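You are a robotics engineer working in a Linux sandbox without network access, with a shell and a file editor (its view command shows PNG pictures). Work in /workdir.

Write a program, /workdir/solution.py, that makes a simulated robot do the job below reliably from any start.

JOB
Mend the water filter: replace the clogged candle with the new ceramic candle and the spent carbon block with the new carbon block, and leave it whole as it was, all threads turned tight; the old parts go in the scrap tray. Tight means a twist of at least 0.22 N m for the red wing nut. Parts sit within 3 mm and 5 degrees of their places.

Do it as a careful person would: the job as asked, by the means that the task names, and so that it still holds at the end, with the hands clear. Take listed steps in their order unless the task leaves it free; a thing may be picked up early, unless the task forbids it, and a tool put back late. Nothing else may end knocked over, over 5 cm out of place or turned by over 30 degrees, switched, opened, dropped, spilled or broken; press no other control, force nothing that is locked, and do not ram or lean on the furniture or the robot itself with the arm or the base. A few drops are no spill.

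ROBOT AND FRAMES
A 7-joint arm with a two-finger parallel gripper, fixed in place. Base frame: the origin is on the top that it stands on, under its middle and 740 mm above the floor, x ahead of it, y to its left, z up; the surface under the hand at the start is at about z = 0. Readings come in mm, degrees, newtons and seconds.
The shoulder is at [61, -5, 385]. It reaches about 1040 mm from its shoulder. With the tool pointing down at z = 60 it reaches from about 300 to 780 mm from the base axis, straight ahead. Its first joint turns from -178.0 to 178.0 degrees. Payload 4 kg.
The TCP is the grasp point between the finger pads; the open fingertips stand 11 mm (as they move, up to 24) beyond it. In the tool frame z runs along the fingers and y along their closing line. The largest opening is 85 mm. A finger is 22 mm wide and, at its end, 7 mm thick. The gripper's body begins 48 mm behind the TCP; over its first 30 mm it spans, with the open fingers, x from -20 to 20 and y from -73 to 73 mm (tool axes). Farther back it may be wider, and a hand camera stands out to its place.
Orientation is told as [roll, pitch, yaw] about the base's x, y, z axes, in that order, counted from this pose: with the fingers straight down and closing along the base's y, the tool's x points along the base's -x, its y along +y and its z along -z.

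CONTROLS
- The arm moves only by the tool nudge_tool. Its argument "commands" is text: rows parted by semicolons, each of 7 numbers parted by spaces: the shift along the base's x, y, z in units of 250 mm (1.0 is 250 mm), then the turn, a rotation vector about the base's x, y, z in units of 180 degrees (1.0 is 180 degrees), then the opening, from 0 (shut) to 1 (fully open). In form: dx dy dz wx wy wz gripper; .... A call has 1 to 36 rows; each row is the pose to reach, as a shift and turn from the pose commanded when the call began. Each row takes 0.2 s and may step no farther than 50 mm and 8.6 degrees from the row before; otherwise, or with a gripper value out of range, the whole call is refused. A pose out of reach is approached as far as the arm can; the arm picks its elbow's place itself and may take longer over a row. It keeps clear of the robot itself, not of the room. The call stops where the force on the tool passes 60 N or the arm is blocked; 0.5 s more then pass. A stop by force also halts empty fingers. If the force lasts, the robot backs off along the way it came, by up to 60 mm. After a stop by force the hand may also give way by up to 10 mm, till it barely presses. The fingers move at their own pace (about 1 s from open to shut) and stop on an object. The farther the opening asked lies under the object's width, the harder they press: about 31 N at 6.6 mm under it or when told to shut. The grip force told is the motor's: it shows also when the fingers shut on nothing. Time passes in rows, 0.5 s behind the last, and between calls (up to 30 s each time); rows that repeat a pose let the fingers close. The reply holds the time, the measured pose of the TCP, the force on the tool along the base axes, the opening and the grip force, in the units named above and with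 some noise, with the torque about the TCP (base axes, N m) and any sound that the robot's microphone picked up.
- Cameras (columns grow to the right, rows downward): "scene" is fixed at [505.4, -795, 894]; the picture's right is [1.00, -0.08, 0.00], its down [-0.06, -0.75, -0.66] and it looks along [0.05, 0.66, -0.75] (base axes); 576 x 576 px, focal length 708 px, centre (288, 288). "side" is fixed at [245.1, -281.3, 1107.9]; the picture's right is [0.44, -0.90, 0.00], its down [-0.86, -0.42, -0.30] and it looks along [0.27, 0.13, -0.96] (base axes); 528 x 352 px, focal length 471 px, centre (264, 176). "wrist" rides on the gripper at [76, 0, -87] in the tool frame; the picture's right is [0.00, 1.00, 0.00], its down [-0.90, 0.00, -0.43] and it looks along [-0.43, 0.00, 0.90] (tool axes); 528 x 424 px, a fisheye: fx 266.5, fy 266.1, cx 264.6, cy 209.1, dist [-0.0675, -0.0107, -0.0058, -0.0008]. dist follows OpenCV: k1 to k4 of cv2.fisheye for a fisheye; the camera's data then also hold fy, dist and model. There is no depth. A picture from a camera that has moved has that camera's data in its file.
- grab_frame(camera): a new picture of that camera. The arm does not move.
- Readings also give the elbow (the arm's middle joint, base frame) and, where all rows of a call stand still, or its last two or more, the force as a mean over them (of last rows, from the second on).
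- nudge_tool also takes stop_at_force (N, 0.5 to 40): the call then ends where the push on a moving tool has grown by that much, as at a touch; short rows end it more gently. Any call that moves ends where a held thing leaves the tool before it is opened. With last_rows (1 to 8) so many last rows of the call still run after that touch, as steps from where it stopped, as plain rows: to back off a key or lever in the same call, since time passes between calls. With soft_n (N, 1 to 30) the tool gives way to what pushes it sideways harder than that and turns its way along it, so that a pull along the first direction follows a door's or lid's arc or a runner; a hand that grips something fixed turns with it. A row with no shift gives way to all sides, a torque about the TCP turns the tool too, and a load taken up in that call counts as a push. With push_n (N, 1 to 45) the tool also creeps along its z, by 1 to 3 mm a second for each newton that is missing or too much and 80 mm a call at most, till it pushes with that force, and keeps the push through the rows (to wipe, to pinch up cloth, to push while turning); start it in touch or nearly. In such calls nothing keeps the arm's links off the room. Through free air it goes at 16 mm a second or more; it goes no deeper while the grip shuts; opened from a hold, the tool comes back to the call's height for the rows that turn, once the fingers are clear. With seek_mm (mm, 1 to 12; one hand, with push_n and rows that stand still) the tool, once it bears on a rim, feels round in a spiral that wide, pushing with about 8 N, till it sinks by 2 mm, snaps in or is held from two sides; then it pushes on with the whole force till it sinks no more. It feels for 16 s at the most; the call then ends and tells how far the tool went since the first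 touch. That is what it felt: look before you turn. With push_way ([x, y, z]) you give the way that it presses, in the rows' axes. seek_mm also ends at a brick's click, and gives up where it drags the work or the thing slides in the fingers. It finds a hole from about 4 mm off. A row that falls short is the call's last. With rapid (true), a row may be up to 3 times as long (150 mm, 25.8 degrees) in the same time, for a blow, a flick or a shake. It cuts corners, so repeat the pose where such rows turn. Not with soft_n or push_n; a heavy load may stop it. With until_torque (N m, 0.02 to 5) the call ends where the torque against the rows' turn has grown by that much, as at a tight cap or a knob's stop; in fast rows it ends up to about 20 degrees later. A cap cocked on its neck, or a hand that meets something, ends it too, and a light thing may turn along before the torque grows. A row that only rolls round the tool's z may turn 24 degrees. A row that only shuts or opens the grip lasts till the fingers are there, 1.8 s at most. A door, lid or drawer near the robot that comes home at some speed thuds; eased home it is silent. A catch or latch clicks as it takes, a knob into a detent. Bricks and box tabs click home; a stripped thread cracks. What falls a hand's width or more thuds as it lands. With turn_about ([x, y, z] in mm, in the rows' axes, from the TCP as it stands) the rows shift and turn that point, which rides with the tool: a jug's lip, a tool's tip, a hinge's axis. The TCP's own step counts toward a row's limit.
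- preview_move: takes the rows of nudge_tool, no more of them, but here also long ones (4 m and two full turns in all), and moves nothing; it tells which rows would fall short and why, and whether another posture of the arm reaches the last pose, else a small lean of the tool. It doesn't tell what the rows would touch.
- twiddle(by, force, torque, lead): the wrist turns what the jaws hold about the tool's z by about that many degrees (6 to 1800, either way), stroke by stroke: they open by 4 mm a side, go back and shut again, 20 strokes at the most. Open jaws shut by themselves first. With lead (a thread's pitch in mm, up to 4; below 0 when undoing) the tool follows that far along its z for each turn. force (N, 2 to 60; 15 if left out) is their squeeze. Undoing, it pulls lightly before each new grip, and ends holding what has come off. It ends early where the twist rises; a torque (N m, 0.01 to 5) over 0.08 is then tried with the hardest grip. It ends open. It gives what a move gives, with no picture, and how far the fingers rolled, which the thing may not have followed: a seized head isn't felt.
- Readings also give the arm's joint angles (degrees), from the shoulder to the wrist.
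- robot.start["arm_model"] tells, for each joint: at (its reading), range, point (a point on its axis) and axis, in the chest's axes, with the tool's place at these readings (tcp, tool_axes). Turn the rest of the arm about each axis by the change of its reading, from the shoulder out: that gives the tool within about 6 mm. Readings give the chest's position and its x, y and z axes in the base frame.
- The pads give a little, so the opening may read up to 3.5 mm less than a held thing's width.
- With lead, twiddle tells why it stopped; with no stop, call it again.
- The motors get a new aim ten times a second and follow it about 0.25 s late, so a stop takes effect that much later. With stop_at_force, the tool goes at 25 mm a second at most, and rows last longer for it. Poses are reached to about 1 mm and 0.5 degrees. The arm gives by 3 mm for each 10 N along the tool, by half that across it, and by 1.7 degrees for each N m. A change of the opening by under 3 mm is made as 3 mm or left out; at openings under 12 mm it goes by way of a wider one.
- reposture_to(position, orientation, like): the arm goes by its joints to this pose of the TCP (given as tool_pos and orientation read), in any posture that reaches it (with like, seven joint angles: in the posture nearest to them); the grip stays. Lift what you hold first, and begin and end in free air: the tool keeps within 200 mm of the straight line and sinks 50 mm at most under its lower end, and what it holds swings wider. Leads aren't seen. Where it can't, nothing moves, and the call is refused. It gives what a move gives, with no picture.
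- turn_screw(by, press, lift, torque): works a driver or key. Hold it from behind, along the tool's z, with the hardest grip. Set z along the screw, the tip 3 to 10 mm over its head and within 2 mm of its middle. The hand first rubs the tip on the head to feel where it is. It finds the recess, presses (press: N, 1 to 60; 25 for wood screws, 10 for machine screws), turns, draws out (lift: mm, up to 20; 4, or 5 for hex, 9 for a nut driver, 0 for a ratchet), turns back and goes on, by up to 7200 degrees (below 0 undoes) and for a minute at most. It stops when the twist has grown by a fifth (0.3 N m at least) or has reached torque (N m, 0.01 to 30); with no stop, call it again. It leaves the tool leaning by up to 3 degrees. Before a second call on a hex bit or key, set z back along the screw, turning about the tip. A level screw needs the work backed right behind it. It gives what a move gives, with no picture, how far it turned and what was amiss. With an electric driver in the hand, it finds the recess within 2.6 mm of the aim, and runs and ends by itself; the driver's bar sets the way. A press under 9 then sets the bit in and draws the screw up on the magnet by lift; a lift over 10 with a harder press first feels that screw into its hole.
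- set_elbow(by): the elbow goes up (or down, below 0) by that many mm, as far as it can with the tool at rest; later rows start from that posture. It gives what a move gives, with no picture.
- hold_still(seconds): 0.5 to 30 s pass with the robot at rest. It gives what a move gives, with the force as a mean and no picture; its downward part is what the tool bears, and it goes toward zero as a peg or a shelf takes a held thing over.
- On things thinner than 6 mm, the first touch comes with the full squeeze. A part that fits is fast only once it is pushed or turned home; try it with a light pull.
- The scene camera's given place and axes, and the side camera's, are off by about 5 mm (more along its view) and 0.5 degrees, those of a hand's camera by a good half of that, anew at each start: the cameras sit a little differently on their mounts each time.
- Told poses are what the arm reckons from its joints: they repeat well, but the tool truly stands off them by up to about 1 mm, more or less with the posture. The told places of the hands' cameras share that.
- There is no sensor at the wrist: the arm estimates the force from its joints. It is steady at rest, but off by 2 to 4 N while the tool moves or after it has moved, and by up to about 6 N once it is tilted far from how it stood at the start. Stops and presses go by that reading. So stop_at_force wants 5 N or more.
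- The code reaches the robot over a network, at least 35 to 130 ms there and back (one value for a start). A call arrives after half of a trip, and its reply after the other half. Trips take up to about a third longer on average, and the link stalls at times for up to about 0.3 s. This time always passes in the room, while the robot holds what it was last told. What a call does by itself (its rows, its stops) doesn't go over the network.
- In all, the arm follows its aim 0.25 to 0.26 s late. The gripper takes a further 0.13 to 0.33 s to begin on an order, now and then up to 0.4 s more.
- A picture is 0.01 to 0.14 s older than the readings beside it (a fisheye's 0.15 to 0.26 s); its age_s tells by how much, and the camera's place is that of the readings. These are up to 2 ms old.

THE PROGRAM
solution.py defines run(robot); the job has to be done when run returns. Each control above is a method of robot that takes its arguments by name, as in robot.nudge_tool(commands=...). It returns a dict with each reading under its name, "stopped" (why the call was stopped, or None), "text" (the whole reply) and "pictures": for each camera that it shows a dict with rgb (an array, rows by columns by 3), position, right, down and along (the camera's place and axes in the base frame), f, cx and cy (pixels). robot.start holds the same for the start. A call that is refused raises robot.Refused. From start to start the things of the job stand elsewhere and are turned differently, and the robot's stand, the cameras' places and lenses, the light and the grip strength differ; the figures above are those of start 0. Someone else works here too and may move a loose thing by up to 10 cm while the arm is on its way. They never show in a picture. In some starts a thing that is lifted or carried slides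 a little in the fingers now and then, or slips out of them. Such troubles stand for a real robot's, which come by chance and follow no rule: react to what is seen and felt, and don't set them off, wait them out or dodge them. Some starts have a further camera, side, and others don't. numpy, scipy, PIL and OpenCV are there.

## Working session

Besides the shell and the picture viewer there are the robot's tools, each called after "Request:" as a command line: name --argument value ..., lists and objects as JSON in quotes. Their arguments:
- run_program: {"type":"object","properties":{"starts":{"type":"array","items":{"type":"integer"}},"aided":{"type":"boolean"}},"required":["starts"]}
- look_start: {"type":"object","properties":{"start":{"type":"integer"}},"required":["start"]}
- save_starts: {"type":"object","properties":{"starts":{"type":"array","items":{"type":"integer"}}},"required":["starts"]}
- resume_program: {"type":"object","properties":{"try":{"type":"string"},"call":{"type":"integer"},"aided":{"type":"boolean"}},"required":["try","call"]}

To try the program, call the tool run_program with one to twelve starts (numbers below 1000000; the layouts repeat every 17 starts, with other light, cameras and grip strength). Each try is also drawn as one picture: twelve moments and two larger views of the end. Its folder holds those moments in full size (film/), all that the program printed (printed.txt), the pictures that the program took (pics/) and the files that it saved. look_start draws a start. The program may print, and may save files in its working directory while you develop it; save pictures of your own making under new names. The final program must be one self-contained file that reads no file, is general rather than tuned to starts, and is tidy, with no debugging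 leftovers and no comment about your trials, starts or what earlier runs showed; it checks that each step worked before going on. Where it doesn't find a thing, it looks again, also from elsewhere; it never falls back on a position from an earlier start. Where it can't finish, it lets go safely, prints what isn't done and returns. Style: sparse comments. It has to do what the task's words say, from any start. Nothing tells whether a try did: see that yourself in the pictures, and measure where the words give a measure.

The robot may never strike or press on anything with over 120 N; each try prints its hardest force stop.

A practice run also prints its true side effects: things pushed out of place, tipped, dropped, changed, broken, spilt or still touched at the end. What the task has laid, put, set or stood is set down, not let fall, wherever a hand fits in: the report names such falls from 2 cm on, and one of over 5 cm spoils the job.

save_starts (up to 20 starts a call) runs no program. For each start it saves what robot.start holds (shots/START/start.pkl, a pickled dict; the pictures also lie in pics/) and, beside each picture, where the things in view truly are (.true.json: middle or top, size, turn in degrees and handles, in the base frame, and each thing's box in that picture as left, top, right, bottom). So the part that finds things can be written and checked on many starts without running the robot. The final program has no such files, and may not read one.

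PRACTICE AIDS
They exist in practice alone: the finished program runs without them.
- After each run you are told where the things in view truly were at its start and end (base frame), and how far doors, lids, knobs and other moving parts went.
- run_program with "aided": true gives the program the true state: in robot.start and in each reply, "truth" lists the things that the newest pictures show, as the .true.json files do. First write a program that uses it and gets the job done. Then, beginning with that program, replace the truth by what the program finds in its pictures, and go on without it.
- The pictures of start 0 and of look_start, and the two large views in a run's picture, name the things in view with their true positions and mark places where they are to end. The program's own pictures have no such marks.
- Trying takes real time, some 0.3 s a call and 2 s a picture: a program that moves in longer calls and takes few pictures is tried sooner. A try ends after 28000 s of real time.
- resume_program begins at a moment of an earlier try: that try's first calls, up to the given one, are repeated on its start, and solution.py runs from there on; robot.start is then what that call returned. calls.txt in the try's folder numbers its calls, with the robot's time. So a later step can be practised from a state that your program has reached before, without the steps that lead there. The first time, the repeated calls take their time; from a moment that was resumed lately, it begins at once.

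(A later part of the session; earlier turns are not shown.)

```bash
cd /workdir && cat src/a_geometry.py src/b_room.py
```

```text
"""Mend the water filter: take it apart, swap candle and carbon block, and put it together again.

Lengths are in mm and angles in degrees. Poses are 4x4 matrices in the base frame. A part's frame
lies in the middle of its foot, with z along its axis.
"""
import contextlib
import copy
import functools
import itertools

import cv2
import numpy as np
from scipy.ndimage import map_coordinates
from scipy.spatial.transform import Rotation


class Setback(Exception):
    """A step went wrong; look again and repeat it."""


class Slipped(Setback):
    """The held part has left the fingers."""


class NoWay(Setback):
    """The arm can't get there without touching something."""


class GiveUp(Exception):
    """The job cannot be finished."""


# ---------------------------------------------------------------- poses

def shift(x=0.0, y=0.0, z=0.0):
    T = np.eye(4)
    T[:3, 3] = x, y, z
    return T


def turn(axis, angle):
    c, s = np.cos(np.radians(angle)), np.sin(np.radians(angle))
    i, j = (axis + 1) % 3, (axis + 2) % 3
    T = np.eye(4)
    T[i, i], T[i, j], T[j, i], T[j, j] = c, -s, s, c
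    return T


def rx(angle):
    return turn(0, angle)


def ry(angle):
    return turn(1, angle)


def rz(angle):
    return turn(2, angle)


def inv(T):
    return np.linalg.inv(T)


def apply(T, points):
    return np.asarray(points, float) @ T[:3, :3].T + T[:3, 3]


def norm(v):
    return np.linalg.norm(v, axis=-1)


def unit(v):
    return v / np.maximum(norm(v), 1e-9)[..., None]


def wrap(angle):
    return (angle + 180.0) % 360.0 - 180.0


def bearing(v):
    return np.degrees(np.arctan2(v[1], v[0]))


def lean(T):
    return np.degrees(np.arccos(np.clip(T[2, 2], -1, 1)))


def up(T, dz):
    return shift(z=dz) @ T


def pointing(heading, tilt=0.0):
    """Tool axes with the camera toward heading and the fingers leaning that way by tilt."""
    return rz(heading) @ ry(-tilt) @ rx(180)


# ---------------------------------------------------------------- arm

SHOULDER = np.array([60.0, 0.0, 385.0])
UPPER_ARM, FOREARM, WRIST_TO_TCP = 420.8, 314.4, 309.5
JOINT_LOW = np.array([-170, -120, -1, 12, -170, -113, -168])
JOINT_HIGH = np.array([170, 120, 1, 142, 170, 113, 168])


def joints_for(T):
    """Joint angles with the elbow up, or None if the pose is out of reach."""
    w = T[:3, 3] - T[:3, 2] * WRIST_TO_TCP - SHOULDER
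    cos_elbow = (w @ w - UPPER_ARM ** 2 - FOREARM ** 2) / (2 * UPPER_ARM * FOREARM)
    if abs(cos_elbow) > 1:
        return None
    elbow = np.degrees(np.arccos(cos_elbow))
    bend = bearing([UPPER_ARM + FOREARM * cos_elbow, FOREARM * np.sin(np.radians(elbow))])
    pan, lift = bearing(w), bearing([w[2], np.hypot(w[0], w[1])]) - bend
    M = ry(-lift - elbow) @ rz(-pan) @ T
    roll, pitch = bearing(M[:2, 2]), lean(M)
    if abs(roll) > 90:
        roll, pitch = wrap(roll + 180), -pitch
    spin = bearing((ry(-pitch) @ rz(-roll) @ M)[:2, 0])
    q = np.array([pan, lift, 0.0, elbow, -roll, pitch, wrap(180 - spin)])
    return q if np.all((q >= JOINT_LOW) & (q <= JOINT_HIGH)) else None


def tool_at(q):
    return (shift(*SHOULDER) @ rz(q[0]) @ ry(q[1]) @ rz(-q[2]) @ shift(z=UPPER_ARM) @ ry(q[3]) @ rz(-q[4])
            @ shift(z=FOREARM) @ ry(q[5]) @ rz(180 - q[6]) @ shift(z=WRIST_TO_TCP))


def azimuth(p):
    return bearing(p[:2] - SHOULDER[:2])


def fingertip(gap):
    return np.interp(gap, [26, 40, 58, 70, 85], [24, 22.5, 19.5, 17.5, 11])


def hand_balls(gap):
    """The hand as balls (x, y, z, radius) in the tool frame."""
    y, tip = gap / 2, fingertip(gap)
    side = [(x, y + 4, tip - back, 4) for x in (-7, 0, 7) for back in (4, 11, 19, 27, 35)]
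    side += [(x, y + out, tip - back, 10) for x in (-8, 8) for out, back in ((10, 44), (22, 52))]
    side += [(0, y / 2 + 40, tip / 2 - 62, 15), (0, 52, -78, 18), (0, 22, -69, 21), (-43, 10, -85, 18),
             (-43, 10, -112, 18), (62, 26, -145, 30)]
    middle = [(0, 0, -69, 21), (86, 0, -92, 21), (88, 0, -108, 18), (55, 0, -118, 15)]
    middle += [(0, 0, z, 44) for z in range(-112, -330, -30)]
    return np.array(side + [(x, -y, z, r) for x, y, z, r in side] + middle, float)


# ---------------------------------------------------------------- things

def box(x0, x1, y0, y1, z0, z1, corner=0.0):
    """A solid as middle, half sizes and the radius of its upright corners."""
    return (x0 + x1) / 2, (y0 + y1) / 2, (z0 + z1) / 2, (x1 - x0) / 2, (y1 - y0) / 2, (z1 - z0) / 2, corner


def rod(radius, z0, z1, x=0.0, y=0.0):
    return box(x - radius, x + radius, y - radius, y + radius, z0, z1, radius)


def distance_to(solids, points):
    solids = np.asarray(solids)[:, None]
    q = np.abs(points - solids[..., :3]) - solids[..., 3:6]
    a, b = q[..., 0] + solids[..., 6], q[..., 1] + solids[..., 6]
    flat = np.hypot(np.maximum(a, 0), np.maximum(b, 0)) + np.minimum(np.maximum(a, b), 0) - solids[..., 6]
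    inside = np.minimum(np.maximum(flat, q[..., 2]), 0)
    return (np.hypot(np.maximum(flat, 0), np.maximum(q[..., 2], 0)) + inside).min(axis=0)


EDGE = np.dtype([("point", float, 3), ("tangent", float, 3), ("faces", float, (2, 3)), ("marked", bool), ("colour", "U6")])


def circle(radius, z, x=0.0, sides=36):
    a = np.linspace(0, 2 * np.pi, sides, endpoint=False)
    return np.column_stack([x + radius * np.cos(a), radius * np.sin(a), np.full(sides, z)])


def oblong(x, y, z, corner=0.0):
    a = np.radians([[0, 30, 60, 90] if corner else [45]] + np.array([[0], [90], [180], [270]]))
    signs = np.array([[1, 1], [-1, 1], [-1, -1], [1, -1]])[:, None]
    flat = signs * (x - corner, y - corner) + corner * np.stack([np.cos(a), np.sin(a)], axis=-1)
    return np.column_stack([flat.reshape(-1, 2), np.full(a.size, z)])


def edge_points(a, b, faces, marked, colour, spacing):
    n = max(int(round(norm(b - a) / spacing)), 1)
    return [(a + (b - a) * (k + 0.5) / n, unit(b - a), faces, marked, colour) for k in range(n)]


def loft(rings, colours, marked=(), spacing=4.0):
    """Edge points of a shape through some rings, from its foot up; marked rings show as lines."""
    rings, colours = np.array(rings), np.broadcast_to(colours, len(rings))
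    onward = np.roll(rings, -1, axis=1)
    sides = unit(np.cross((onward - rings)[:-1], np.diff(rings, axis=0)))
    ends = np.broadcast_to([0.0, 0.0, 1.0], sides[:1].shape)
    faces, points = np.concatenate([-ends, sides, ends]), []
    for i, j in np.ndindex(rings.shape[:2]):
        points += edge_points(rings[i, j], onward[i, j], faces[i:i + 2, j], i in marked, colours[i], spacing)
        if i < len(sides):
            points += edge_points(rings[i, j], rings[i + 1, j], sides[i, [j - 1, j]], False, colours[i], spacing)
    return np.array(points, EDGE)


def lathe(profile, colours, marked=(), sides=36, spacing=4.0):
    return loft([circle(r, z, 0, sides) for r, z in profile], colours, marked, spacing)


def dome(radius, top, corner):
    """The profile of a rounded upper rim."""
    return [(radius - corner * (1 - np.cos(a)), top - corner * (1 - np.sin(a))) for a in np.radians([0, 22, 45, 68, 90])]


def line_on(ring, colour, facing=(0.0, 0.0, 1.0), spacing=4.0):
    """Edge points of a closed line on a flat face."""
    return np.array([p for a, b in zip(ring, np.roll(ring, -1, axis=0))
                     for p in edge_points(a, b, [facing, facing], True, colour, spacing)], EDGE)


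def wing(side):
    spans = ((6, 10, 1.5), (6, 19, 8), (9.5, 20.5, 13.5), (13, 17.5, 18))
    rings = [oblong((outer - inner) / 2, 1.4, z) + ((outer + inner) / 2, 0, 0) for inner, outer, z in spans]
    return loft(np.multiply(rings, (side, side, 1)), "red", spacing=2)


def raised(edges, dz):
    edges = edges.copy()
    edges["point"][:, 2] += dz
    return edges


def spots(colour, xs, ys, zs):
    """Places in or on a thing that show a colour."""
    return [(colour, point) for point in itertools.product(xs, ys, zs)]


PLATE_TOP, SOCKET, SPIGOT_TOP, ROD_TOP = 30.0, 57.0, 50.0, 187.0
BAR_SEAT, NUT_SEAT, THREAD_TOP, PITCH = 157.0, 169.0, 176.0, 1.25
TRAY_FLOOR = 4.0
ANY_WAY = tuple(range(0, 360, 15))


class Thing:
    """solids give its bulk and screen what of it can't be seen through; edges and marks give its looks."""
    solids = screen = ()
    height = 0.0
    is_round = False

    def __init__(self, name, pose=None):
        self.name, self.pose = name, pose

    def distance(self, points):
        return distance_to(self.solids, apply(inv(self.pose), points))

    def middle(self, pose=None):
        return apply(self.pose if pose is None else pose, [0, 0, self.height / 2])

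    def rests(self):
        """The ways in which it can lie on a top, with its middle over the origin."""
        return [np.eye(4)]


class Stand(Thing):
    solids = screen = (box(-108, 108, -135, 215, 85, 132), rod(115, 0, 90), rod(52, 130, 440, x=60),
                       rod(40, 130, 1200, x=-60, y=165))


class Base(Thing):
    screen = (box(-114, 114, -54, 54, 0, 30), rod(4, 30, ROD_TOP))
    solids = screen + (box(-92, 92, -35, 35, 0, 39), box(92, 159, 33, 68, 30, 135), box(-141, -105, -6, 6, 8, 22))
    edges = np.concatenate([
        loft([oblong(113.8 - cut, 54.2 - cut, z, 5 - cut) for z, cut in ((0, 1.8), (1.8, 0), (28, 0), (29.8, 1.8))],
             "blue", marked=[2], spacing=5),
        lathe([(4, PLATE_TOP), (4, ROD_TOP)], "any", marked=[1], sides=12, spacing=6)])
    marks = (spots("blue", (-100, -50, 0, 50, 100), (-45, 45), [25]) + spots("blue", (-100, 100), [0], [25])
             + spots("green", [SOCKET], (-10, 10), [130]) + spots("brown", [-SOCKET], [0], (70, 110)))


class Tray(Thing):
    solids = screen = (box(-101, -95, -76, 76, 0, 36), box(95, 101, -76, 76, 0, 36),
                       box(-101, 101, -76, -70, 0, 36), box(-101, 101, 70, 76, 0, 36))
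    edges = loft([oblong(95, 72, 0, 10.5), oblong(100, 73.5, 34, 14.5)], "orange", spacing=8)
    marks = spots("orange", (-85, -40, 0, 40, 85), (-60, 0, 60), [15])


class Part(Thing):
    """A thing to be moved. It is pinched at grip_height on its axis, grip_reach beyond the TCP.

    slides and spins tell how far it may sink and turn between the pads without falling.
    """
    width = grip_height = grip_reach = 0.0
    headings, slides, spins = (0, 180), (0,), (0,)
    keeps_heading = False

    def standing(self):
        return lean(self.pose) < 20


class Cylinder(Part):
    headings, slides = ANY_WAY, (0, 12, 24, 36)
    is_round = True

    def balls(self):
        r = self.width / 2
        return np.array([(0, 0, z, r * 1.1) for z in np.linspace(r * 0.8, self.height - r * 0.8, 6)])

    def rests(self):
        return [np.eye(4), shift(-self.height / 2, 0, self.width / 2) @ ry(90)]


class Candle(Cylinder):
    width, height, grip_height = 40.0, 109.0, 84.0
    solids = screen = (rod(19.5, 0, 100), rod(13, 100, 108))
    edges = lathe([(20.3, 0), (20.3, 24), (20.3, 24.5)] + dome(20.3, 109, 11), "any", marked=[1])
    marks = spots("pale", [0], [0], (15, 35, 55, 75, 95))


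class CloggedCandle(Candle):
    edges = lathe([(20.3, 0), (20.3, 25), (20.3, 25.5)] + dome(20.3, 107.5, 9), "any", marked=[1])
    marks = spots("brown", [0], [0], (35, 55, 75, 95))


class Block(Cylinder):
    width, height, grip_height = 40.7, 107.0, 86.0
    solids = screen = (rod(20.4, 0, 107),)
    edges = lathe([(20.4, 0), (20.4, 24), (19.8, 24.5), (19.8, 95), (20.4, 95.5), (20.4, 106.3), (19.4, 107.3)],
                  ["green", "green", "any", "any", "green", "green", "green"], marked=[1, 4])
    marks = spots("green", [0], [0], (10, 100, 105)) + spots("dark", [0], [0], (45, 65))


class SpentBlock(Block):
    marks = spots("green", [0], [0], (10, 100, 105)) + spots("grey", [0], [0], (45, 65))


class Bell(Cylinder):
    width, height, grip_height = 58.3, 135.0, 106.0
    screen = (rod(5, 127, 133),)
    solids = screen + (rod(29.5, 0, 127),)
    edges = np.concatenate([lathe([(29.9, 0)] + dome(29.9, 127, 4), "any"), lathe([(5.1, 127), (5.1, 133)], "blue", sides=16)])
    marks = spots("blue", [0], [0], [130])
    keeps_heading = True


class Bar(Part):
    width, height, grip_height, grip_reach = 26.0, 12.0, 6.0, 20.0
    solids = screen = (box(-76, 76, -13, 13, 0, 12),)
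    edges = np.concatenate([loft([oblong(76, 13, 0), oblong(76, 13, 12)], "any", marked=[1], spacing=3)]
                           + [line_on(circle(r, 12, x, 16), "any") for x, r in ((-SOCKET, 6.1), (0, 4.4), (SOCKET, 6.1))])
    marks = spots("grey", (-70, -42, -20, 20, 42, 70), (-5, 5), [10])
    keeps_heading = True

    def balls(self):
        return np.array([(x, y, 6, 7) for x in np.linspace(-70, 70, 13) for y in (-7, 7)])


class Nut(Part):
    width, height, grip_height, grip_reach = 15.2, 18.0, 6.0, 20.0
    spins = (0, -11, 11, -22, 22)
    solids = screen = (rod(7.6, 0, 10), box(-20.5, 20.5, -2, 2, 4, 18))
    edges = np.concatenate([lathe([(8.2, 0), (7.8, 8.8)], "red", sides=20), line_on(circle(4.3, 8.8, 0, 12), "red"),
                            wing(1), wing(-1)])
    marks = spots("red", (-14, 14), [0], [10]) + spots("red", [0], (-5, 5), [5])

    def balls(self):
        return np.array([(0, 0, 8, 8), (-14, 0, 12, 7), (14, 0, 12, 7)], float)


# ---------------------------------------------------------------- the room

CELL, MAP_CORNER, MAP_SIZE = 10.0, np.array([-600.0, -1100.0]), (190, 220)
TALLEST = 275.0


def map_points():
    i, j = np.indices(MAP_SIZE)
    return np.stack([MAP_CORNER[0] + i * CELL, MAP_CORNER[1] + j * CELL, np.zeros(MAP_SIZE)], axis=-1)


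def map_value(grid, points):
    at = (np.asarray(points)[..., :2] - MAP_CORNER) / CELL
    return map_coordinates(grid, [at[..., 0].ravel(), at[..., 1].ravel()], order=1, mode="nearest").reshape(at.shape[:-1])


def disc(radius):
    return cv2.getStructuringElement(cv2.MORPH_ELLIPSE, (2 * radius + 1, 2 * radius + 1))


def depth_in(region):
    return np.clip(cv2.distanceTransform(region, cv2.DIST_L2, 5) - 0.5, 0, 100) * CELL


def lowest_apart(cost, points, gap, count):
    """Indices of the cheapest points that lie at least gap apart."""
    cost, chosen = cost.copy(), []
    while len(chosen) < count and cost.min() < np.inf:
        chosen.append(np.argmin(cost))
        cost[norm(points - points[chosen[-1]]) < gap] = np.inf
    return chosen


class Room:
    """Where the things are, where the table is bare and where something tall stands on it."""

    def __init__(self):
        self.stand, self.base, self.tray = Stand("stand", np.eye(4)), Base("filter base"), Tray("scrap tray")
        self.nut, self.bar = Nut("wing nut"), Bar("clamp bar")
        self.bells = [Bell("candle's bell"), Bell("carbon block's bell")]
        self.old = [CloggedCandle("clogged candle"), SpentBlock("spent carbon block")]
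        self.new = [Candle("new candle"), Block("new carbon block")]
        self.parts = [self.nut, self.bar] + self.bells + self.old + self.new
        self.twins = {a: b for pair in [self.bells, *zip(self.old, self.new)] for a, b in (pair, pair[::-1])}
        self.to_tall = np.full(MAP_SIZE, 1000.0)
        self.to_edge = np.full(MAP_SIZE, 1000.0)
        self.wall = np.array([0.0, 0.0, 1000.0])

    def things(self, skip=()):
        return [t for t in [self.stand, self.base, self.tray] + self.parts if t.pose is not None and t not in skip]

    def seat(self, part):
        """The pose that a part has in the whole filter."""
        if part is self.nut or part is self.bar:
            return self.base.pose @ shift(z=NUT_SEAT if part is self.nut else BAR_SEAT)
        side = next(group.index(part) for group in (self.bells, self.old, self.new) if part in group)
        return self.base.pose @ shift(SOCKET * (2 * side - 1), 0, PLATE_TOP)

    def assemble(self, pose):
        """Note that the whole filter stands at a pose."""
        self.base.pose = pose
        for part in [self.nut, self.bar] + self.bells + self.old:
            part.pose = self.seat(part)

    def perches(self, part):
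        """The poses in which a part can sit in the filter, home or not."""
        seat = self.seat(part)
        if part is self.nut:
            height = np.clip(part.pose[2, 3], NUT_SEAT, THREAD_TOP) - NUT_SEAT
            return [up(seat, height) @ rz(spin) for spin in range(0, 180, 20)]
        return [seat, up(seat, 8)] if part is self.bar else [seat]

    def holder(self, point):
        """The filter's base or the tray, if the point lies over it."""
        for thing, size in ((self.base, (114, 54)), (self.tray, (95, 70))):
            if thing.pose is not None and np.all(np.abs(apply(inv(thing.pose), point)[:2]) < size):
                return thing
        return None

    def move(self, thing, pose):
        """Note a thing's new pose; what lies in it goes along."""
        for part in self.things([self.stand, self.base, self.tray]):
            if self.holder(part.middle()) is thing:
                part.pose = pose @ inv(thing.pose) @ part.pose
        thing.pose = pose

    def map_table(self, views):
        points = map_points()
        bare, pale = np.zeros(MAP_SIZE, bool), np.zeros(MAP_SIZE, bool)
        for view in sorted(views, key=lambda view: view.fixed):
            steep = view.position[2] > 0.5 * norm(points - view.position)
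            bare |= steep & (view.sample("wood", points) > 0.5) & ~(pale & view.fixed)
            pale |= steep & (view.sample("pale", points) > 0.5) & (not view.fixed)
        for thing in self.things():
            if thing is self.tray:
                bare |= np.all(np.abs(apply(inv(thing.pose), points)[..., :2]) < (115, 90), axis=-1)
            else:
                above = points.reshape(-1, 3) + (0, 0, 100 if thing is self.stand else 15)
                bare |= thing.distance(above).reshape(MAP_SIZE) < 15
        bare = cv2.morphologyEx(bare.astype(np.uint8), cv2.MORPH_CLOSE, disc(3))
        bare = cv2.morphologyEx(bare, cv2.MORPH_OPEN, disc(2))
        _, labels = cv2.connectedComponents(bare)
        bare = (labels == np.argmax(np.bincount(labels[bare > 0]))).astype(np.uint8)
        table = cv2.fillConvexPoly(np.zeros_like(bare), cv2.convexHull(cv2.findNonZero(bare)), 1)
        tall = cv2.morphologyEx(pale.astype(np.uint8), cv2.MORPH_CLOSE, disc(5)) & (table - bare)
        tall = cv2.morphologyEx(tall, cv2.MORPH_OPEN, disc(3))
        self.to_edge, self.to_tall = depth_in(bare) - depth_in(1 - bare), depth_in(1 - tall)
        if tall.any():
            self.find_wall(points[table > 0, :2], np.median(points[tall > 0, :2], axis=0))

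    def find_wall(self, table, leaflet):
        """The table's long side behind the leaflet is taken for a wall: a line a x + b y + c = 0."""
        corners = cv2.boxPoints(cv2.minAreaRect(table.astype(np.float32))).astype(float)
        across = unit(min(corners[1] - corners[0], corners[2] - corners[1], key=norm))
        inward = across * np.sign(across @ (corners.mean(axis=0) - leaflet))
        self.wall = np.append(inward, -max((corners @ inward).min(), leaflet @ inward - 300) - 25)

    def clearances(self, poses, balls, skip=()):
        """Free space round the balls in each pose: a row for each thing, tall things, the wall and the table."""
        poses = np.asarray(poses)
        points = (np.einsum("nij,bj->nbi", poses[:, :3, :3], balls[:, :3]) + poses[:, None, :3, 3]).reshape(-1, 3)
        rows = [thing.distance(points) for thing in self.things(skip)]
        rows.append(np.hypot(map_value(self.to_tall, points), np.maximum(points[:, 2] - TALLEST, 0)))
        rows += [points[:, :2] @ self.wall[:2] + self.wall[2], points[:, 2]]
        return (np.reshape(rows, (len(rows), len(poses), -1)) - balls[:, 3]).min(axis=2)

    def free_spots(self, part, count=8):
        """Bare places to set a part down, with their costs, the best first."""
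        points = map_points()[::2, ::2].reshape(-1, 3)
        reach = norm(points[:, :2] - SHOULDER[:2])
        points, reach = points[(reach > 290) & (reach < 680)], reach[(reach > 290) & (reach < 680)]
        size = 76 if part is self.bar else 30
        others = [t.distance(points + (0, 0, z)) for t in self.things([part]) for z in (10, 100)]
        space = np.minimum(np.min(others, axis=0), map_value(self.to_tall, points) - 40) - size
        edge = map_value(self.to_edge, points) - size
        in_tray = np.all(np.abs(apply(inv(self.tray.pose), points)[:, :2]) < (100, 75), axis=-1)
        cost = (0.1 * norm(points[:, :2] - part.middle()[:2]) + 0.5 * np.maximum(95 - space, 0)
                + 0.4 * np.maximum(130 - edge, 0) + 0.3 * np.maximum(np.abs(reach - 490) - 130, 0))
        cost[(space < 25) | (edge < 30) | in_tray] = np.inf
        return [(cost[i], shift(*points[i])) for i in lowest_apart(cost, points, 70, count)]

    def tray_spots(self, part):
        """Free places on the tray's floor, with their costs."""
        others = [t for t in self.old if t is not part]
        places = [(0.1 * abs(abs(x) - 45) + 0.15 * abs(y), self.tray.pose @ shift(x, y, TRAY_FLOOR))
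                  for x in (-45, 45, -60, 60, -15, 15) for y in (0, -28, 28)]
        return [(cost, T) for cost, T in places if all(t.distance(T[None, :3, 3] + (0, 0, 20))[0] > 42 for t in others)]
```

```bash
cd /workdir && cat src/c_view.py src/c_hand.py
```

```text
# ---------------------------------------------------------------- pictures

EDGE_WAYS = 12


def ramp(x, low, high):
    return np.clip((x - low) / (high - low), 0, 1)


def blur(image, sigma):
    return cv2.GaussianBlur(image, (0, 0), sigma)


def pick_out(image, at):
    """Values of a picture at any array of pixel places; zero outside it."""
    return map_coordinates(image, [at[..., 1], at[..., 0]], order=1, output=float)


def as_bytes(shares):
    return np.round(255 * shares).astype(np.uint8)


def colour_maps(rgb):
    """How much each pixel looks like each material. Colours are told relative to the table's wood."""
    r, g, b = np.moveaxis(blur(rgb, 0.7) + 4, -1, 0)
    red, yellow = np.log(r / g), np.log(g / b)
    likely = (red > 0.17) & (red < 0.45) & (yellow > 0.33) & (yellow < 0.6) & (g > 70) & (r < 250)
    wood = [np.median(c[likely]) for c in (red, yellow, g)] if likely.sum() > 500 else [0.26, 0.44, 135.0]
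    red, yellow, light = red - wood[0], yellow - wood[1], g / wood[2]
    red = np.where(r > 252, np.maximum(red, np.minimum(0.6 * yellow + 0.08, 0)), red)
    grey = ramp(red, -0.45, -0.35) * ramp(yellow, -0.65, -0.55)
    return {
        "wood": ramp(np.abs(red), 0.11, 0.07) * ramp(np.abs(yellow), 0.15, 0.09) * ramp(light, 0.38, 0.5),
        "pale": ramp(red + yellow, -0.12, -0.25) * grey * ramp(light, 0.6, 0.8),
        "grey": ramp(red + yellow, -0.08, -0.2) * grey * ramp(light, 0.25, 0.4),
        "dark": ramp(light, 0.55, 0.38) * ramp(red, 0.2, 0.1) * grey,
        "brown": ramp(light, 0.85, 0.65) * ramp(red, 0.02, 0.1) * ramp(red, 0.6, 0.45) * ramp(yellow, -0.25, -0.15),
        "blue": ramp(yellow, -0.45, -0.62) * ramp(red, -0.25, -0.4),
        "green": ramp(red, -0.35, -0.5) * ramp(yellow, -0.4, -0.25),
        "red": ramp(red - 0.6 * yellow, 0.4, 0.6) * ramp(red, 0.3, 0.45),
        "orange": ramp(red, 0.17, 0.3) * ramp(yellow, -0.08, 0.02) * ramp(light, 0.25, 0.35)}


def edge_maps(rgb):
    """Two maps of squared gradients, which together tell the strength of edges in any direction."""
    image = blur(rgb, 0.8)
    grey = image.mean(axis=2, keepdims=True)
    image = np.dstack([grey, 1.6 * (image - grey)])
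    gain = 160 / (blur(grey[..., 0], 3) + 30)
    gx, gy = (gain[..., None] * cv2.Scharr(image, -1, dx, 1 - dx, scale=1 / 32) for dx in (1, 0))
    return (gx * gx - gy * gy).sum(axis=2), 2 * (gx * gy).sum(axis=2)


def edge_strength(gradients, nx, ny):
    return np.sqrt(np.maximum(gradients[0] * (nx * nx - ny * ny) + gradients[1] * (2 * nx * ny), 0))


def way_of(normals):
    return np.round(np.arctan2(normals[..., 1], normals[..., 0]) * EDGE_WAYS / np.pi).astype(int) % EDGE_WAYS


def firm(edge):
    return ramp(edge, 1.5, 7.0)


class View:
    """A picture with its camera, taken with the tool at a pose and its fingers at a gap."""

    def __init__(self, picture, tool, gap, mount=np.eye(4)):
        self.lens, self.fixed = picture, "dist" not in picture
        balls = hand_balls(gap)
        balls = balls if self.fixed else balls[balls[:, 2] > -80]
        self.hand = np.column_stack([apply(tool, balls[:, :3]), balls[:, 3] + 1.5])
        self.told = shift(*picture["position"])
        axes = np.column_stack([picture["right"], picture["down"], picture["along"]])
        self.told[:3, :3] = Rotation.from_matrix(axes).as_matrix()
        self.mount(mount)
        rgb = np.asarray(picture["rgb"], np.float32)
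        self.maps = {name: as_bytes(shares) for name, shares in colour_maps(rgb).items()}
        self.gradients = edge_maps(rgb)
        edges = (firm(edge_strength(self.gradients, nx, ny)) for nx, ny, _ in circle(1, 0, sides=2 * EDGE_WAYS).tolist()[:EDGE_WAYS])
        self.wide_edges = np.array([as_bytes(blur(cv2.dilate(edge, disc(1)), 1.0)) for edge in edges])
        self.lit = np.ones(rgb.shape[:2], np.uint8)
        if not self.fixed:
            v, u = np.indices(rgb.shape[:2])
            self.lit *= np.hypot(u - picture["cx"], v - picture["cy"]) < 0.94 * picture["f"]
        self.unhidden = self.lit.copy()
        sizes = 1.15 * picture["f"] * self.hand[:, 3] / norm(self.hand[:, :3] - self.position)
        for (u, v), size in zip(np.clip(self.project(self.hand[:, :3]), -1e4, 1e4), sizes):
            cv2.circle(self.unhidden, (int(u), int(v)), int(size) + 2, 0, -1)

    def mount(self, offset):
        """Set how far the hand's camera stands off its told pose."""
        self.camera = self.told if self.fixed else self.told @ offset
        self.position = self.camera[:3, 3]

    def project(self, points, nudge=np.eye(4)):
        lens = self.lens
        x, y, z = np.moveaxis(apply(inv(self.camera @ nudge), points), -1, 0)
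        if self.fixed:
            scale = 1 / np.maximum(z, 1e-3)
        else:
            r = np.maximum(np.hypot(x, y), 1e-9)
            t = np.minimum(np.arctan2(r, z), 1.35)
            scale = t * np.polyval([*lens["dist"][::-1], 1], t * t) / r
        return np.stack([lens["cx"] + lens["f"] * scale * x, lens["cy"] + lens.get("fy", lens["f"]) * scale * y], axis=-1)

    def sample(self, name, points):
        return pick_out(self.maps[name], self.project(points)) / 255

    def uncovered(self, things):
        """The pixels that show neither the hand nor one of some things."""
        mask = np.ones_like(self.unhidden)
        for thing in things:
            at = np.clip(self.project(apply(thing.pose, thing.edges["point"])), -1e4, 1e4)
            cv2.fillConvexPoly(mask, cv2.convexHull(at.astype(np.int32)), 0)
        return cv2.erode(mask, disc(2)) * self.unhidden

    def sees(self, points, screens):
        """Which points lie in the picture, hidden neither by the hand nor by screens: (thing, pose, margin)."""
        rays, far = unit(self.position - points), norm(self.position - points)
        seen = pick_out(self.lit, self.project(points)) > 0.99
        to_balls = self.hand[:, :3] - points[:, None]
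        along = np.clip(np.einsum("nbi,ni->nb", to_balls, rays), 0, None)
        seen &= np.all(norm(to_balls - along[..., None] * rays[:, None]) > self.hand[:, 3], axis=1)
        steps = np.minimum(np.arange(4.0, 260.0, 6.0), far[:, None])
        way = (points[:, None] + steps[..., None] * rays[:, None]).reshape(-1, 3)
        for thing, pose, margin in screens:
            seen &= distance_to(thing.screen, apply(inv(pose), way)).reshape(steps.shape).min(axis=1) > margin
        return seen


# ---------------------------------------------------------------- fitting outlines

def nudge(step):
    """A small motion from three shifts and three turns."""
    T = shift(*step[:3])
    T[:3, :3] = Rotation.from_rotvec(step[3:], degrees=True).as_matrix()
    return T


class Outline:
    """The edges that a thing at a pose shows in a view."""

    def __init__(self, view, thing, pose, others):
        edges = thing.edges
        eye = apply(inv(pose), view.position) - edges["point"]
        front = np.einsum("nfi,ni->nf", edges["faces"], eye) > 0
        edges = edges[(front[:, 0] != front[:, 1]) | (edges["marked"] & front[:, 0])]
        screens = [(thing, pose, -2.5)] + [(other, other.pose, 0.5) for other in others]
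        edges = edges[view.sees(apply(pose, edges["point"]), screens)]
        self.view, self.points, self.tangents, self.colours = view, edges["point"], edges["tangent"], edges["colour"]

    def pixels(self, poses):
        """Places and normals in the picture, for one pose or a stack of them."""
        axes = np.swapaxes(poses[..., :3, :3], -1, -2)
        points = self.points @ axes + poses[..., None, :3, 3]
        at = self.view.project(points)
        along = unit(self.view.project(points + self.tangents @ axes) - at)
        return at, np.stack([-along[..., 1], along[..., 0]], axis=-1)

    def tint(self, at, normals):
        """How well the colour beside each place suits its edge."""
        suits = np.ones(at.shape[:-1])
        for name in set(self.colours) - {"any"}:
            mine, image = self.colours == name, self.view.maps[name]
            a, b = (pick_out(image, at[..., mine, :] + side * normals[..., mine, :]) / 255 for side in (-2.2, 2.2))
            suits[..., mine] = 0.25 + 0.75 * np.maximum(a, b) * (1 - 0.6 * np.minimum(a, b))
        return suits

    def support(self, poses):
        """For each pose, how much of the outline lies on edges of the right colour."""
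        at, normals = self.pixels(poses)
        maps = self.view.wide_edges
        u, v = (np.clip(np.round(at[..., k]).astype(int), 0, maps.shape[2 - k] - 1) for k in (0, 1))
        return (maps[way_of(normals), v, u] * self.tint(at, normals)).sum(axis=-1) / 255

    def match(self, pose, reach):
        """The likeliest edge across each point: its place, its normal and its weight."""
        at, normals = self.pixels(pose)
        steps = np.arange(-2.5 * reach - 1, 2.5 * reach + 1.01, 0.5)
        places = at + steps[:, None, None] * normals
        edge = edge_strength([pick_out(image, places) for image in self.view.gradients], *normals.T)
        before, here, after = edge[:-2], edge[1:-1], edge[2:]
        weight = (here >= before) * (here > after) * firm(here) * (here / (here + 5)) ** 0.5
        weight = weight * self.tint(places[1:-1], np.broadcast_to(normals, places[1:-1].shape))
        best = np.argmax(weight * np.exp(-0.5 * (steps[1:-1, None] / reach) ** 2), axis=0), np.arange(len(at))
        bend = np.minimum(before[best] - 2 * here[best] + after[best], -1e-6)
        offset = steps[1:-1][best[0]] + np.clip(0.25 * (before[best] - after[best]) / bend, -0.5, 0.5)
        return at + offset[:, None] * normals, normals, weight[best]


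def fit(views, thing, pose, others, frame, slack, mount_slack=np.zeros(6), reaches=(3, 2, 1.5, 1.2, 1.2)):
    """Pull a pose onto the edges in the views.

    slack tells how far it may be off in each of the six ways of frame; mount_slack the same for the camera.
    Returns the pose, the camera's motion and the share of the outline that was found, in its weakest direction.
    """
    slack = np.concatenate([slack, mount_slack])
    ways, step = np.diag(slack)[slack > 0], np.zeros(np.count_nonzero(slack))

    def state(step):
        move = step @ ways
        return frame @ nudge(move[:6]) @ inv(frame) @ pose, nudge(move[6:])

    for reach in reaches:
        now, camera = state(step)
        moved = [copy.copy(view) for view in views]
        for view in moved:
            view.mount(inv(view.told) @ view.camera @ camera)
        outlines = [Outline(view, thing, now, others) for view in moved]
        found = [(o, *o.match(now, reach)) for o in outlines if len(o.points)]
        if not found:
            return pose, np.eye(4), 0.0

        def misses(step):
            T, C = state(step)
            return np.concatenate([((o.view.project(apply(T, o.points), inv(camera) @ C) - at) * normals).sum(axis=1)
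                                   for o, at, normals, _ in found])

        miss, trust = misses(step), np.concatenate([weight for *_, weight in found])
        J = np.column_stack([(misses(step + 0.01 * d) - miss) / 0.01 for d in np.eye(len(step))])
        left = miss
        for scale in (reach, 0.6 * reach, 0.5 * reach):
            weight = trust / (1 + (left / scale) ** 2)
            change = -np.linalg.solve(J.T * weight @ J + np.eye(len(step)), J.T * weight @ miss + step)
            left = miss + J @ change
        step = step + change
    across = (np.concatenate([normals for _, _, normals, _ in found]) @ circle(1, 0)[:18, :2].T) ** 4
    return (*state(step), np.min(trust * np.exp(-(left / 1.5) ** 2) @ across / (across.sum(axis=0) + 1)))


# ---------------------------------------------------------------- searching

SEARCH_CELL = 5.0


def marks_at(thing, pose):
    """Where which colour speaks for or against a thing at a pose: (colour, point, weight)."""
    ways = circle(1, 0, sides=12)
    outline = apply(pose, thing.edges["point"]) * (1, 1, 0)
    ring = outline[np.argmax(outline @ ways.T, axis=0)] + 16 * ways
    return ([(colour, apply(pose, point), 1 / len(thing.marks)) for colour, point in thing.marks]
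            + [(thing.marks[0][0], point, -0.8 / len(ring)) for point in ring] + [("wood", point, 0.2 / len(ring)) for point in ring])


def colour_search(views, thing, known, toll):
    """For each way of lying, the poses on the table where the colours suit a thing best, less a toll by place."""
    grid = np.moveaxis(np.mgrid[-550:1150:SEARCH_CELL, -1050:1050:SEARCH_CELL, :1][..., 0], 0, -1)
    masks = [view.uncovered(known) for view in views]

    @functools.cache
    def plane(colour, z):
        sums = np.zeros(grid.shape[:2] + (2,), np.float32)
        for view, mask in zip(views, masks):
            at = cv2.resize(view.project(grid[:-1:2, :-1:2] + (SEARCH_CELL / 2, SEARCH_CELL / 2, z)), grid.shape[1::-1])
            sums += cv2.remap(np.dstack([view.maps[colour] * mask, 255 * mask]), np.float32(at), None, cv2.INTER_LINEAR)
        return sums[..., 0] / (sums[..., 1] + 100)

    def score(pose):
        cells = [(colour, np.round(point / SEARCH_CELL).astype(int), weight) for colour, point, weight in marks_at(thing, pose)]
        return sum(weight * np.roll(plane(colour, z * SEARCH_CELL), (-i, -j), (0, 1)) for colour, (i, j, z), weight in cells).ravel()

    points, found = grid.reshape(-1, 3), []
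    tolls = toll(points)
    for rest in thing.rests():
        turns = [0] if thing.is_round and lean(rest) < 20 else range(0, 360, 10)
        scores = np.array([score(rz(a) @ rest) for a in turns])
        cost = tolls - scores.max(axis=0)
        found += [shift(*points[i]) @ rz(turns[np.argmax(scores[:, i])]) @ rest for i in lowest_apart(cost, points, 35, 6)]
    return found


def colour_share(views, thing, pose, others):
    """How well the marks of a thing that are in sight show their colours."""
    colours, points = zip(*thing.marks)
    points, screens = apply(pose, points), [(other, other.pose, 0.5) for other in others]
    values = [view.sample(colours[k], points[k:k + 1])[0] for view in views for k in np.flatnonzero(view.sees(points, screens))]
    return np.mean(values) if values else 0.0


def align(views, thing, pose, others, frame, ways, slack):
    """Try poses on a grid along some of the six ways of frame, and fit the best. Returns it and its share."""
    step = max(min(norm(view.position - thing.middle(pose)) for view in views) / 130, 1.2)
    size = norm(apply(inv(frame) @ pose, thing.edges["point"])).max()
    grids = [[0] if way not in ways else step * np.arange(-6, 7) if way < 3 else np.degrees(step / size) * np.arange(-4, 5)
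             for way in range(6)]
    moves = np.array(list(itertools.product(*grids)), float)
    trials = np.tile(np.eye(4), (len(moves), 1, 1))
    trials[:, :3, :3], trials[:, :3, 3] = Rotation.from_rotvec(moves[:, 3:], degrees=True).as_matrix(), moves[:, :3]
    trials = frame @ trials @ inv(frame) @ pose
    support = sum(Outline(view, thing, pose, others).support(trials) for view in views)
    best = trials[np.argmax((support + 1) * (1 - 0.01 * norm(moves[:, :3]) / step))]
    pose, _, share = fit(views, thing, best, others, best @ inv(pose) @ frame, slack)
    return pose, share


def align_flat(views, thing, pose, others):
    """Align a thing that rests on something level."""
    turns = not (thing.is_round and lean(pose) < 20)
    return align(views, thing, pose, others, shift(*thing.middle(pose)), (0, 1, 5) if turns else (0, 1), [3, 3, 0, 0, 0, 4 * turns])


def flipped(thing, pose):
    """The pose turned end for end."""
    middle = shift(*thing.middle(pose))
    return middle @ rz(180) @ inv(middle) @ pose


def rate(views, room, thing, pose):
    """Align a resting thing. Returns how well it then suits the views, and its pose."""
    others, twin = room.things([thing]), room.twins.get(thing)
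    pose, share = align_flat(views, thing, pose, others)
    if twin in others and twin.distance(thing.middle(pose)[None])[0] < 0:
        return 0.0, pose
    return share * ramp(colour_share(views, thing, pose, others), 0, 0.2), pose


def best_of(rated):
    return max(rated, key=lambda item: item[0])


def rate_held(views, room, part, tool):
    """Align a part between the pads, where it may have slid down or swivelled. Returns its share and its pose."""
    others, spin = room.things([part]), 0 if part.is_round else 3
    frame = tool @ shift(z=part.grip_reach) @ ry(bearing(-tool[2, [2, 0]]))
    starts = [shift(*frame[:3, 2] * slide) @ part.pose @ rz(angle) for slide in part.slides for angle in part.spins]
    fits = [align(views, part, T, others, frame, (0, 2), [2, 0.5, 4, 0, 0, spin]) for T in starts]
    pose, share = max(fits, key=lambda found: found[1] - 0.003 * norm((found[0] - part.pose)[:3, 3]))
    swivelled, better = align(views, part, pose, others, frame, (0, 2, 4), [2, 0.5, 4, 0, 2, spin])
    return (better, swivelled) if better > share + 0.1 else (share, pose)


def guesses(views, room, thing):
    """The likeliest poses of a thing anywhere on the table, in the tray or in the filter, the best first."""
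    others, is_part = room.things([thing]), thing in room.parts
    views = [view for view in views if not (is_part and view.fixed)]
    if not views:
        return []

    def toll(points):
        away = 0 if thing.pose is None else norm((points - thing.middle())[..., :2])
        return 0.6 * is_part * ramp(map_value(room.to_edge, points), 20, -50) + 0.2 * ramp(away, 120, 500)

    def taken(points):
        return np.min([other.distance(points + (0, 0, 20)) for other in others], axis=0) < 5

    poses = colour_search(views, thing, room.things([thing, room.stand, room.tray]), lambda points: toll(points) + taken(points))
    poses += [flipped(thing, T) for T in poses if lean(T) > 45]
    if thing.pose is not None:
        poses.append(shift(*thing.pose[:2, 3]) @ rz(bearing(thing.pose[:2, 0])))
    if is_part:
        poses = [up(T, TRAY_FLOOR * (room.holder(thing.middle(T)) is room.tray)) for T in poses] + room.perches(thing)
    rated = [rate(views, room, thing, T) for T in poses]
    worth = [rating * (0.5 + colour_share(views, thing, T, others)) * (1 - toll(thing.middle(T)[None])[0]) for rating, T in rated]
    cost = np.where(np.greater(worth, 0.05), np.negative(worth), np.inf)
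    return [rated[i][1] for i in lowest_apart(cost, np.array([thing.middle(T) for _, T in rated]), 15, 3)]


# ---------------------------------------------------------------- moving

TOLD_AXES = np.diag([-1.0, 1.0, -1.0])
ABOVE_ALL = TALLEST + 100


class Hand:
    """Moves the arm, and keeps track of its pose and of what it holds."""

    def __init__(self, robot, room):
        self.robot, self.room = robot, room
        self.read(robot.start)
        self.aim = self.pose
        self.opening = min(self.gap, 85.0)
        self.held = self.grip = None

    def read(self, reply):
        self.pose = shift(*reply["tool_pos"])
        self.pose[:3, :3] = Rotation.from_euler("xyz", reply["orientation"], degrees=True).as_matrix() @ TOLD_AXES
        self.joints = np.array(reply["joint angles"], float)
        self.gap = reply["finger_gap"]
        self.twist = reply["moment"][2]
        self.stopped = reply["stopped"]

    def settle(self, target):
        """Note where a move ended; True if it got there."""
        arrived = not self.stopped and norm(self.pose[:3, 3] - target[:3, 3]) < 5
        self.aim = target if arrived else self.pose
        if self.held:
            if self.gap < self.held.width - 5:
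                self.lose()
            self.held.pose = self.pose @ self.grip
        return arrived

    def lose(self):
        part, self.held = self.held, None
        part.pose = self.pose @ self.grip
        raise Slipped("the %s slipped out" % part.name)

    def rows(self, steps, **options):
        """steps are (shift, rotation vector) from the commanded pose."""
        text = "; ".join(" ".join("%.5f" % v for v in (*np.divide(d, 250), *np.divide(w, 180), self.opening / 85))
                         for d, w in steps)
        try:
            self.read(self.robot.nudge_tool(commands=text, **options))
        except self.robot.Refused as refusal:
            raise Setback("a move was refused (%s)" % refusal)

    def line(self, target, step=30.0, angle=8.0, **options):
        """Go straight to a pose; True if nothing stopped the hand."""
        start = self.aim
        d = target[:3, 3] - start[:3, 3]
        w = Rotation.from_matrix(target[:3, :3] @ start[:3, :3].T).as_rotvec(degrees=True)
        n = int(np.clip(np.ceil(max(norm(d) / step, norm(w) / angle)), 1, 36))
        self.rows([(d * k / n, w * k / n) for k in range(1, n + 1)], **options)
        arrived = self.settle(target)
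        if not arrived and "stop_at_force" in options and norm(d) > 0:
            self.aim = shift(*unit(d) * (unit(d) @ (self.pose[:3, 3] - target[:3, 3]))) @ target
        return arrived

    def feel(self, target, force=7.0):
        return self.line(target, step=5.0, stop_at_force=force)

    def roll(self, angle, rise=0.0, step=22.5, **options):
        """Turn about the upright through the TCP."""
        p = self.aim[:3, 3]
        target = shift(*p) @ shift(z=rise) @ rz(angle) @ shift(*-p) @ self.aim
        n = int(np.ceil(max(abs(angle) / step, min(abs(rise) / 0.5, abs(angle) / 8)))) or 1
        self.rows([((0, 0, rise * k / n), (0, 0, angle * k / n)) for k in range(1, n + 1)], **options)
        return self.settle(target)

    def open(self, gap):
        if abs(gap - self.opening) > 1:
            self.opening = gap
            self.rows([((0, 0, 0), (0, 0, 0))])
            if self.stopped:
                self.aim = self.pose

    def come_to_rest(self):
        for _ in range(6):
            before = self.pose
            self.read(self.robot.hold_still(seconds=0.5))
            if norm(self.pose[:3, 3] - before[:3, 3]) < 0.4:
                break
        self.settle(self.aim)

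    def rise_to(self, z):
        for raised in lifted(self.aim, z):
            self.line(raised, step=20)

    def mean_twist(self, count=8):
        twists = []
        for _ in range(count):
            self.read(self.robot.hold_still(seconds=0.5))
            twists.append(self.twist)
        return np.mean(twists)

    def take(self, part):
        """Note that the fingers hold a part, which lines it up between them."""
        grip = inv(self.pose) @ part.pose
        if part is self.room.bar:
            grip = rz(90 - (bearing(grip[:2, 0]) + 90) % 180) @ grip
        self.held, self.grip = part, shift(y=-apply(grip, [0, 0, part.grip_height])[1]) @ grip

    def release(self, gap):
        self.held = None
        self.open(gap)

    def balls(self):
        balls = hand_balls(self.gap)
        if self.held:
            load = self.held.balls()
            balls = np.vstack([balls, np.column_stack([apply(self.grip, load[:, :3]), load[:, 3]])])
        return balls

    def swing(self, target):
        """Go to a pose by the joints; where the arm refuses that, follow the same way in rows."""
        goal = joints_for(target)
        told = Rotation.from_matrix(target[:3, :3] @ TOLD_AXES).as_euler("xyz", degrees=True)
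        try:
            self.read(self.robot.reposture_to(position=target[:3, 3].tolist(), orientation=told.tolist(), like=goal.tolist()))
            arrived = self.settle(target)
        except self.robot.Refused:
            arrived = all(self.line(T) for T in joint_way(self.joints, goal, self.pose, 3)[0] + [target])
        if not arrived:
            raise Setback("the arm was stopped on its way")

    def route_cost(self, stops):
        """Cost of going through some poses: time, height and nearness to things."""
        q, here, poses, cost = self.joints, self.pose, [], 0.0
        for stop in stops:
            goal, line = joints_for(stop), here[:3, 3] - stop[:3, 3]
            if goal is None:
                return np.inf
            if upright_leg(here, stop):
                leg, span = [shift(*line * t) @ stop for t in np.linspace(1, 0, int(norm(line) / 20) + 2)[1:]], norm(line) / 8
                if joints_for(leg[len(leg) // 2]) is None:
                    return np.inf
                usual = joints_for(here)
                goal = q if usual is None else goal + q - usual  # a straight move keeps the elbow's swing
            else:
                leg, span = joint_way(q, goal, here)
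            off = np.array([T[:3, 3] for T in leg]) - stop[:3, 3]
            if norm(np.cross(off, unit(line))).max() > 170 or off[:, 2].min() < min(0, line[2]) - 40:
                return np.inf
            poses += leg
            cost += 1 + span / 20 + 0.3 * wrist_cost(goal)
            q, here = goal, stop
        clear = self.room.clearances(poses, self.balls(), skip=[self.held]).min(axis=0)
        ends = self.room.clearances([self.pose, stops[-1]], self.balls(), skip=[self.held]).min(axis=0)
        if clear.min() < min(6.0, ends.min() - 1.5):
            return np.inf
        height_cost = (0.05 if self.held else 0.005) * max(T[2, 3] for T in poses)
        return cost + height_cost + 0.03 * np.sum(np.maximum(22 - clear, 0) ** 2)

    def route_to(self, target):
        """The stops on a way through free air, no higher than need be."""
        routes = [[target]]
        for z in np.arange(min(self.pose[2, 3], target[2, 3]) + 30, 560, 35):
            first, last = lifted(self.aim, z), lifted(target, z)
            routes += [first + [target], last + [target], first + last + [target]]
            for half in halfway(first[0] if first else self.aim, last[0] if last else target):
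                routes += [first + [half] + last + [target], first + [half, target], [half] + last + [target]]
        costs = [self.route_cost(route) for route in routes]
        if min(costs) == np.inf:
            raise NoWay("there is no free way for the arm")
        return routes[int(np.argmin(costs))]

    def travel(self, target):
        if upright_leg(self.pose, target) and norm(self.pose[:3, 3] - target[:3, 3]) < 20:
            return self.line(target)
        if min(self.pose[2, 3], target[2, 3]) > ABOVE_ALL and not self.held:
            return self.swing(target)
        for _ in range(6):
            for stop in self.route_to(target):
                if upright_leg(self.pose, stop):
                    if not self.line(stop):
                        raise Setback("the arm was stopped on its way")
                elif self.route_cost([stop]) < np.inf:
                    self.swing(stop)
                else:
                    break
            else:
                return True
        raise NoWay("there is no free way for the arm")


def lifted(T, z):
    """The pose raised to z and drawn into reach, as a list of at most one pose."""
    if z < T[2, 3] + 10:
        return []
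    outward = np.append(unit(T[:2, 3] - SHOULDER[:2]), 0)
    for pull in (0, 20, -20, 45, -45, 80, -80, 130, 190, 260):
        raised = shift(*-pull * outward) @ up(T, z - T[2, 3])
        if joints_for(raised) is not None:
            return [raised]
    return []


def upright_leg(A, B):
    """Whether the way from one pose to the other is a steep, straight line."""
    d = B[:3, 3] - A[:3, 3]
    return np.abs(A[:3, :3] - B[:3, :3]).max() < 0.03 and norm(d[:2]) < abs(d[2]) + 10


def halfway(A, B):
    """Poses between two others: by the joints, and with the tool pointing down at their height."""
    a, b = joints_for(A), joints_for(B)
    if a is None or b is None:
        return []
    middle = tool_at((a + b) / 2)
    upright = shift(*middle[:2, 3], max(A[2, 3], B[2, 3])) @ pointing(azimuth(middle[:3, 3]) + (a[6] + b[6]) / 2)
    return [middle, upright]


def joint_way(q, goal, here, coarseness=1):
    """The tool's poses while the joints turn evenly to goal, and the largest turn."""
    error = here[:3, 3] - tool_at(q)[:3, 3]
    span = np.abs(goal - q).max()
    n = int(max(norm(tool_at(goal)[:3, 3] - here[:3, 3]) / 20, span / 8) / coarseness) + 2
    return [shift(*error * (1 - t)) @ tool_at(q + (goal - q) * t) for t in np.linspace(0, 1, n)[1:]], span


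def wrist_cost(q):
    """A wrist that is twisted sideways or stretched out makes for wide swings."""
    return 0.4 * max(abs(q[4]) - 25, 0) + 0.5 * max(25 - q[5], 0)
```

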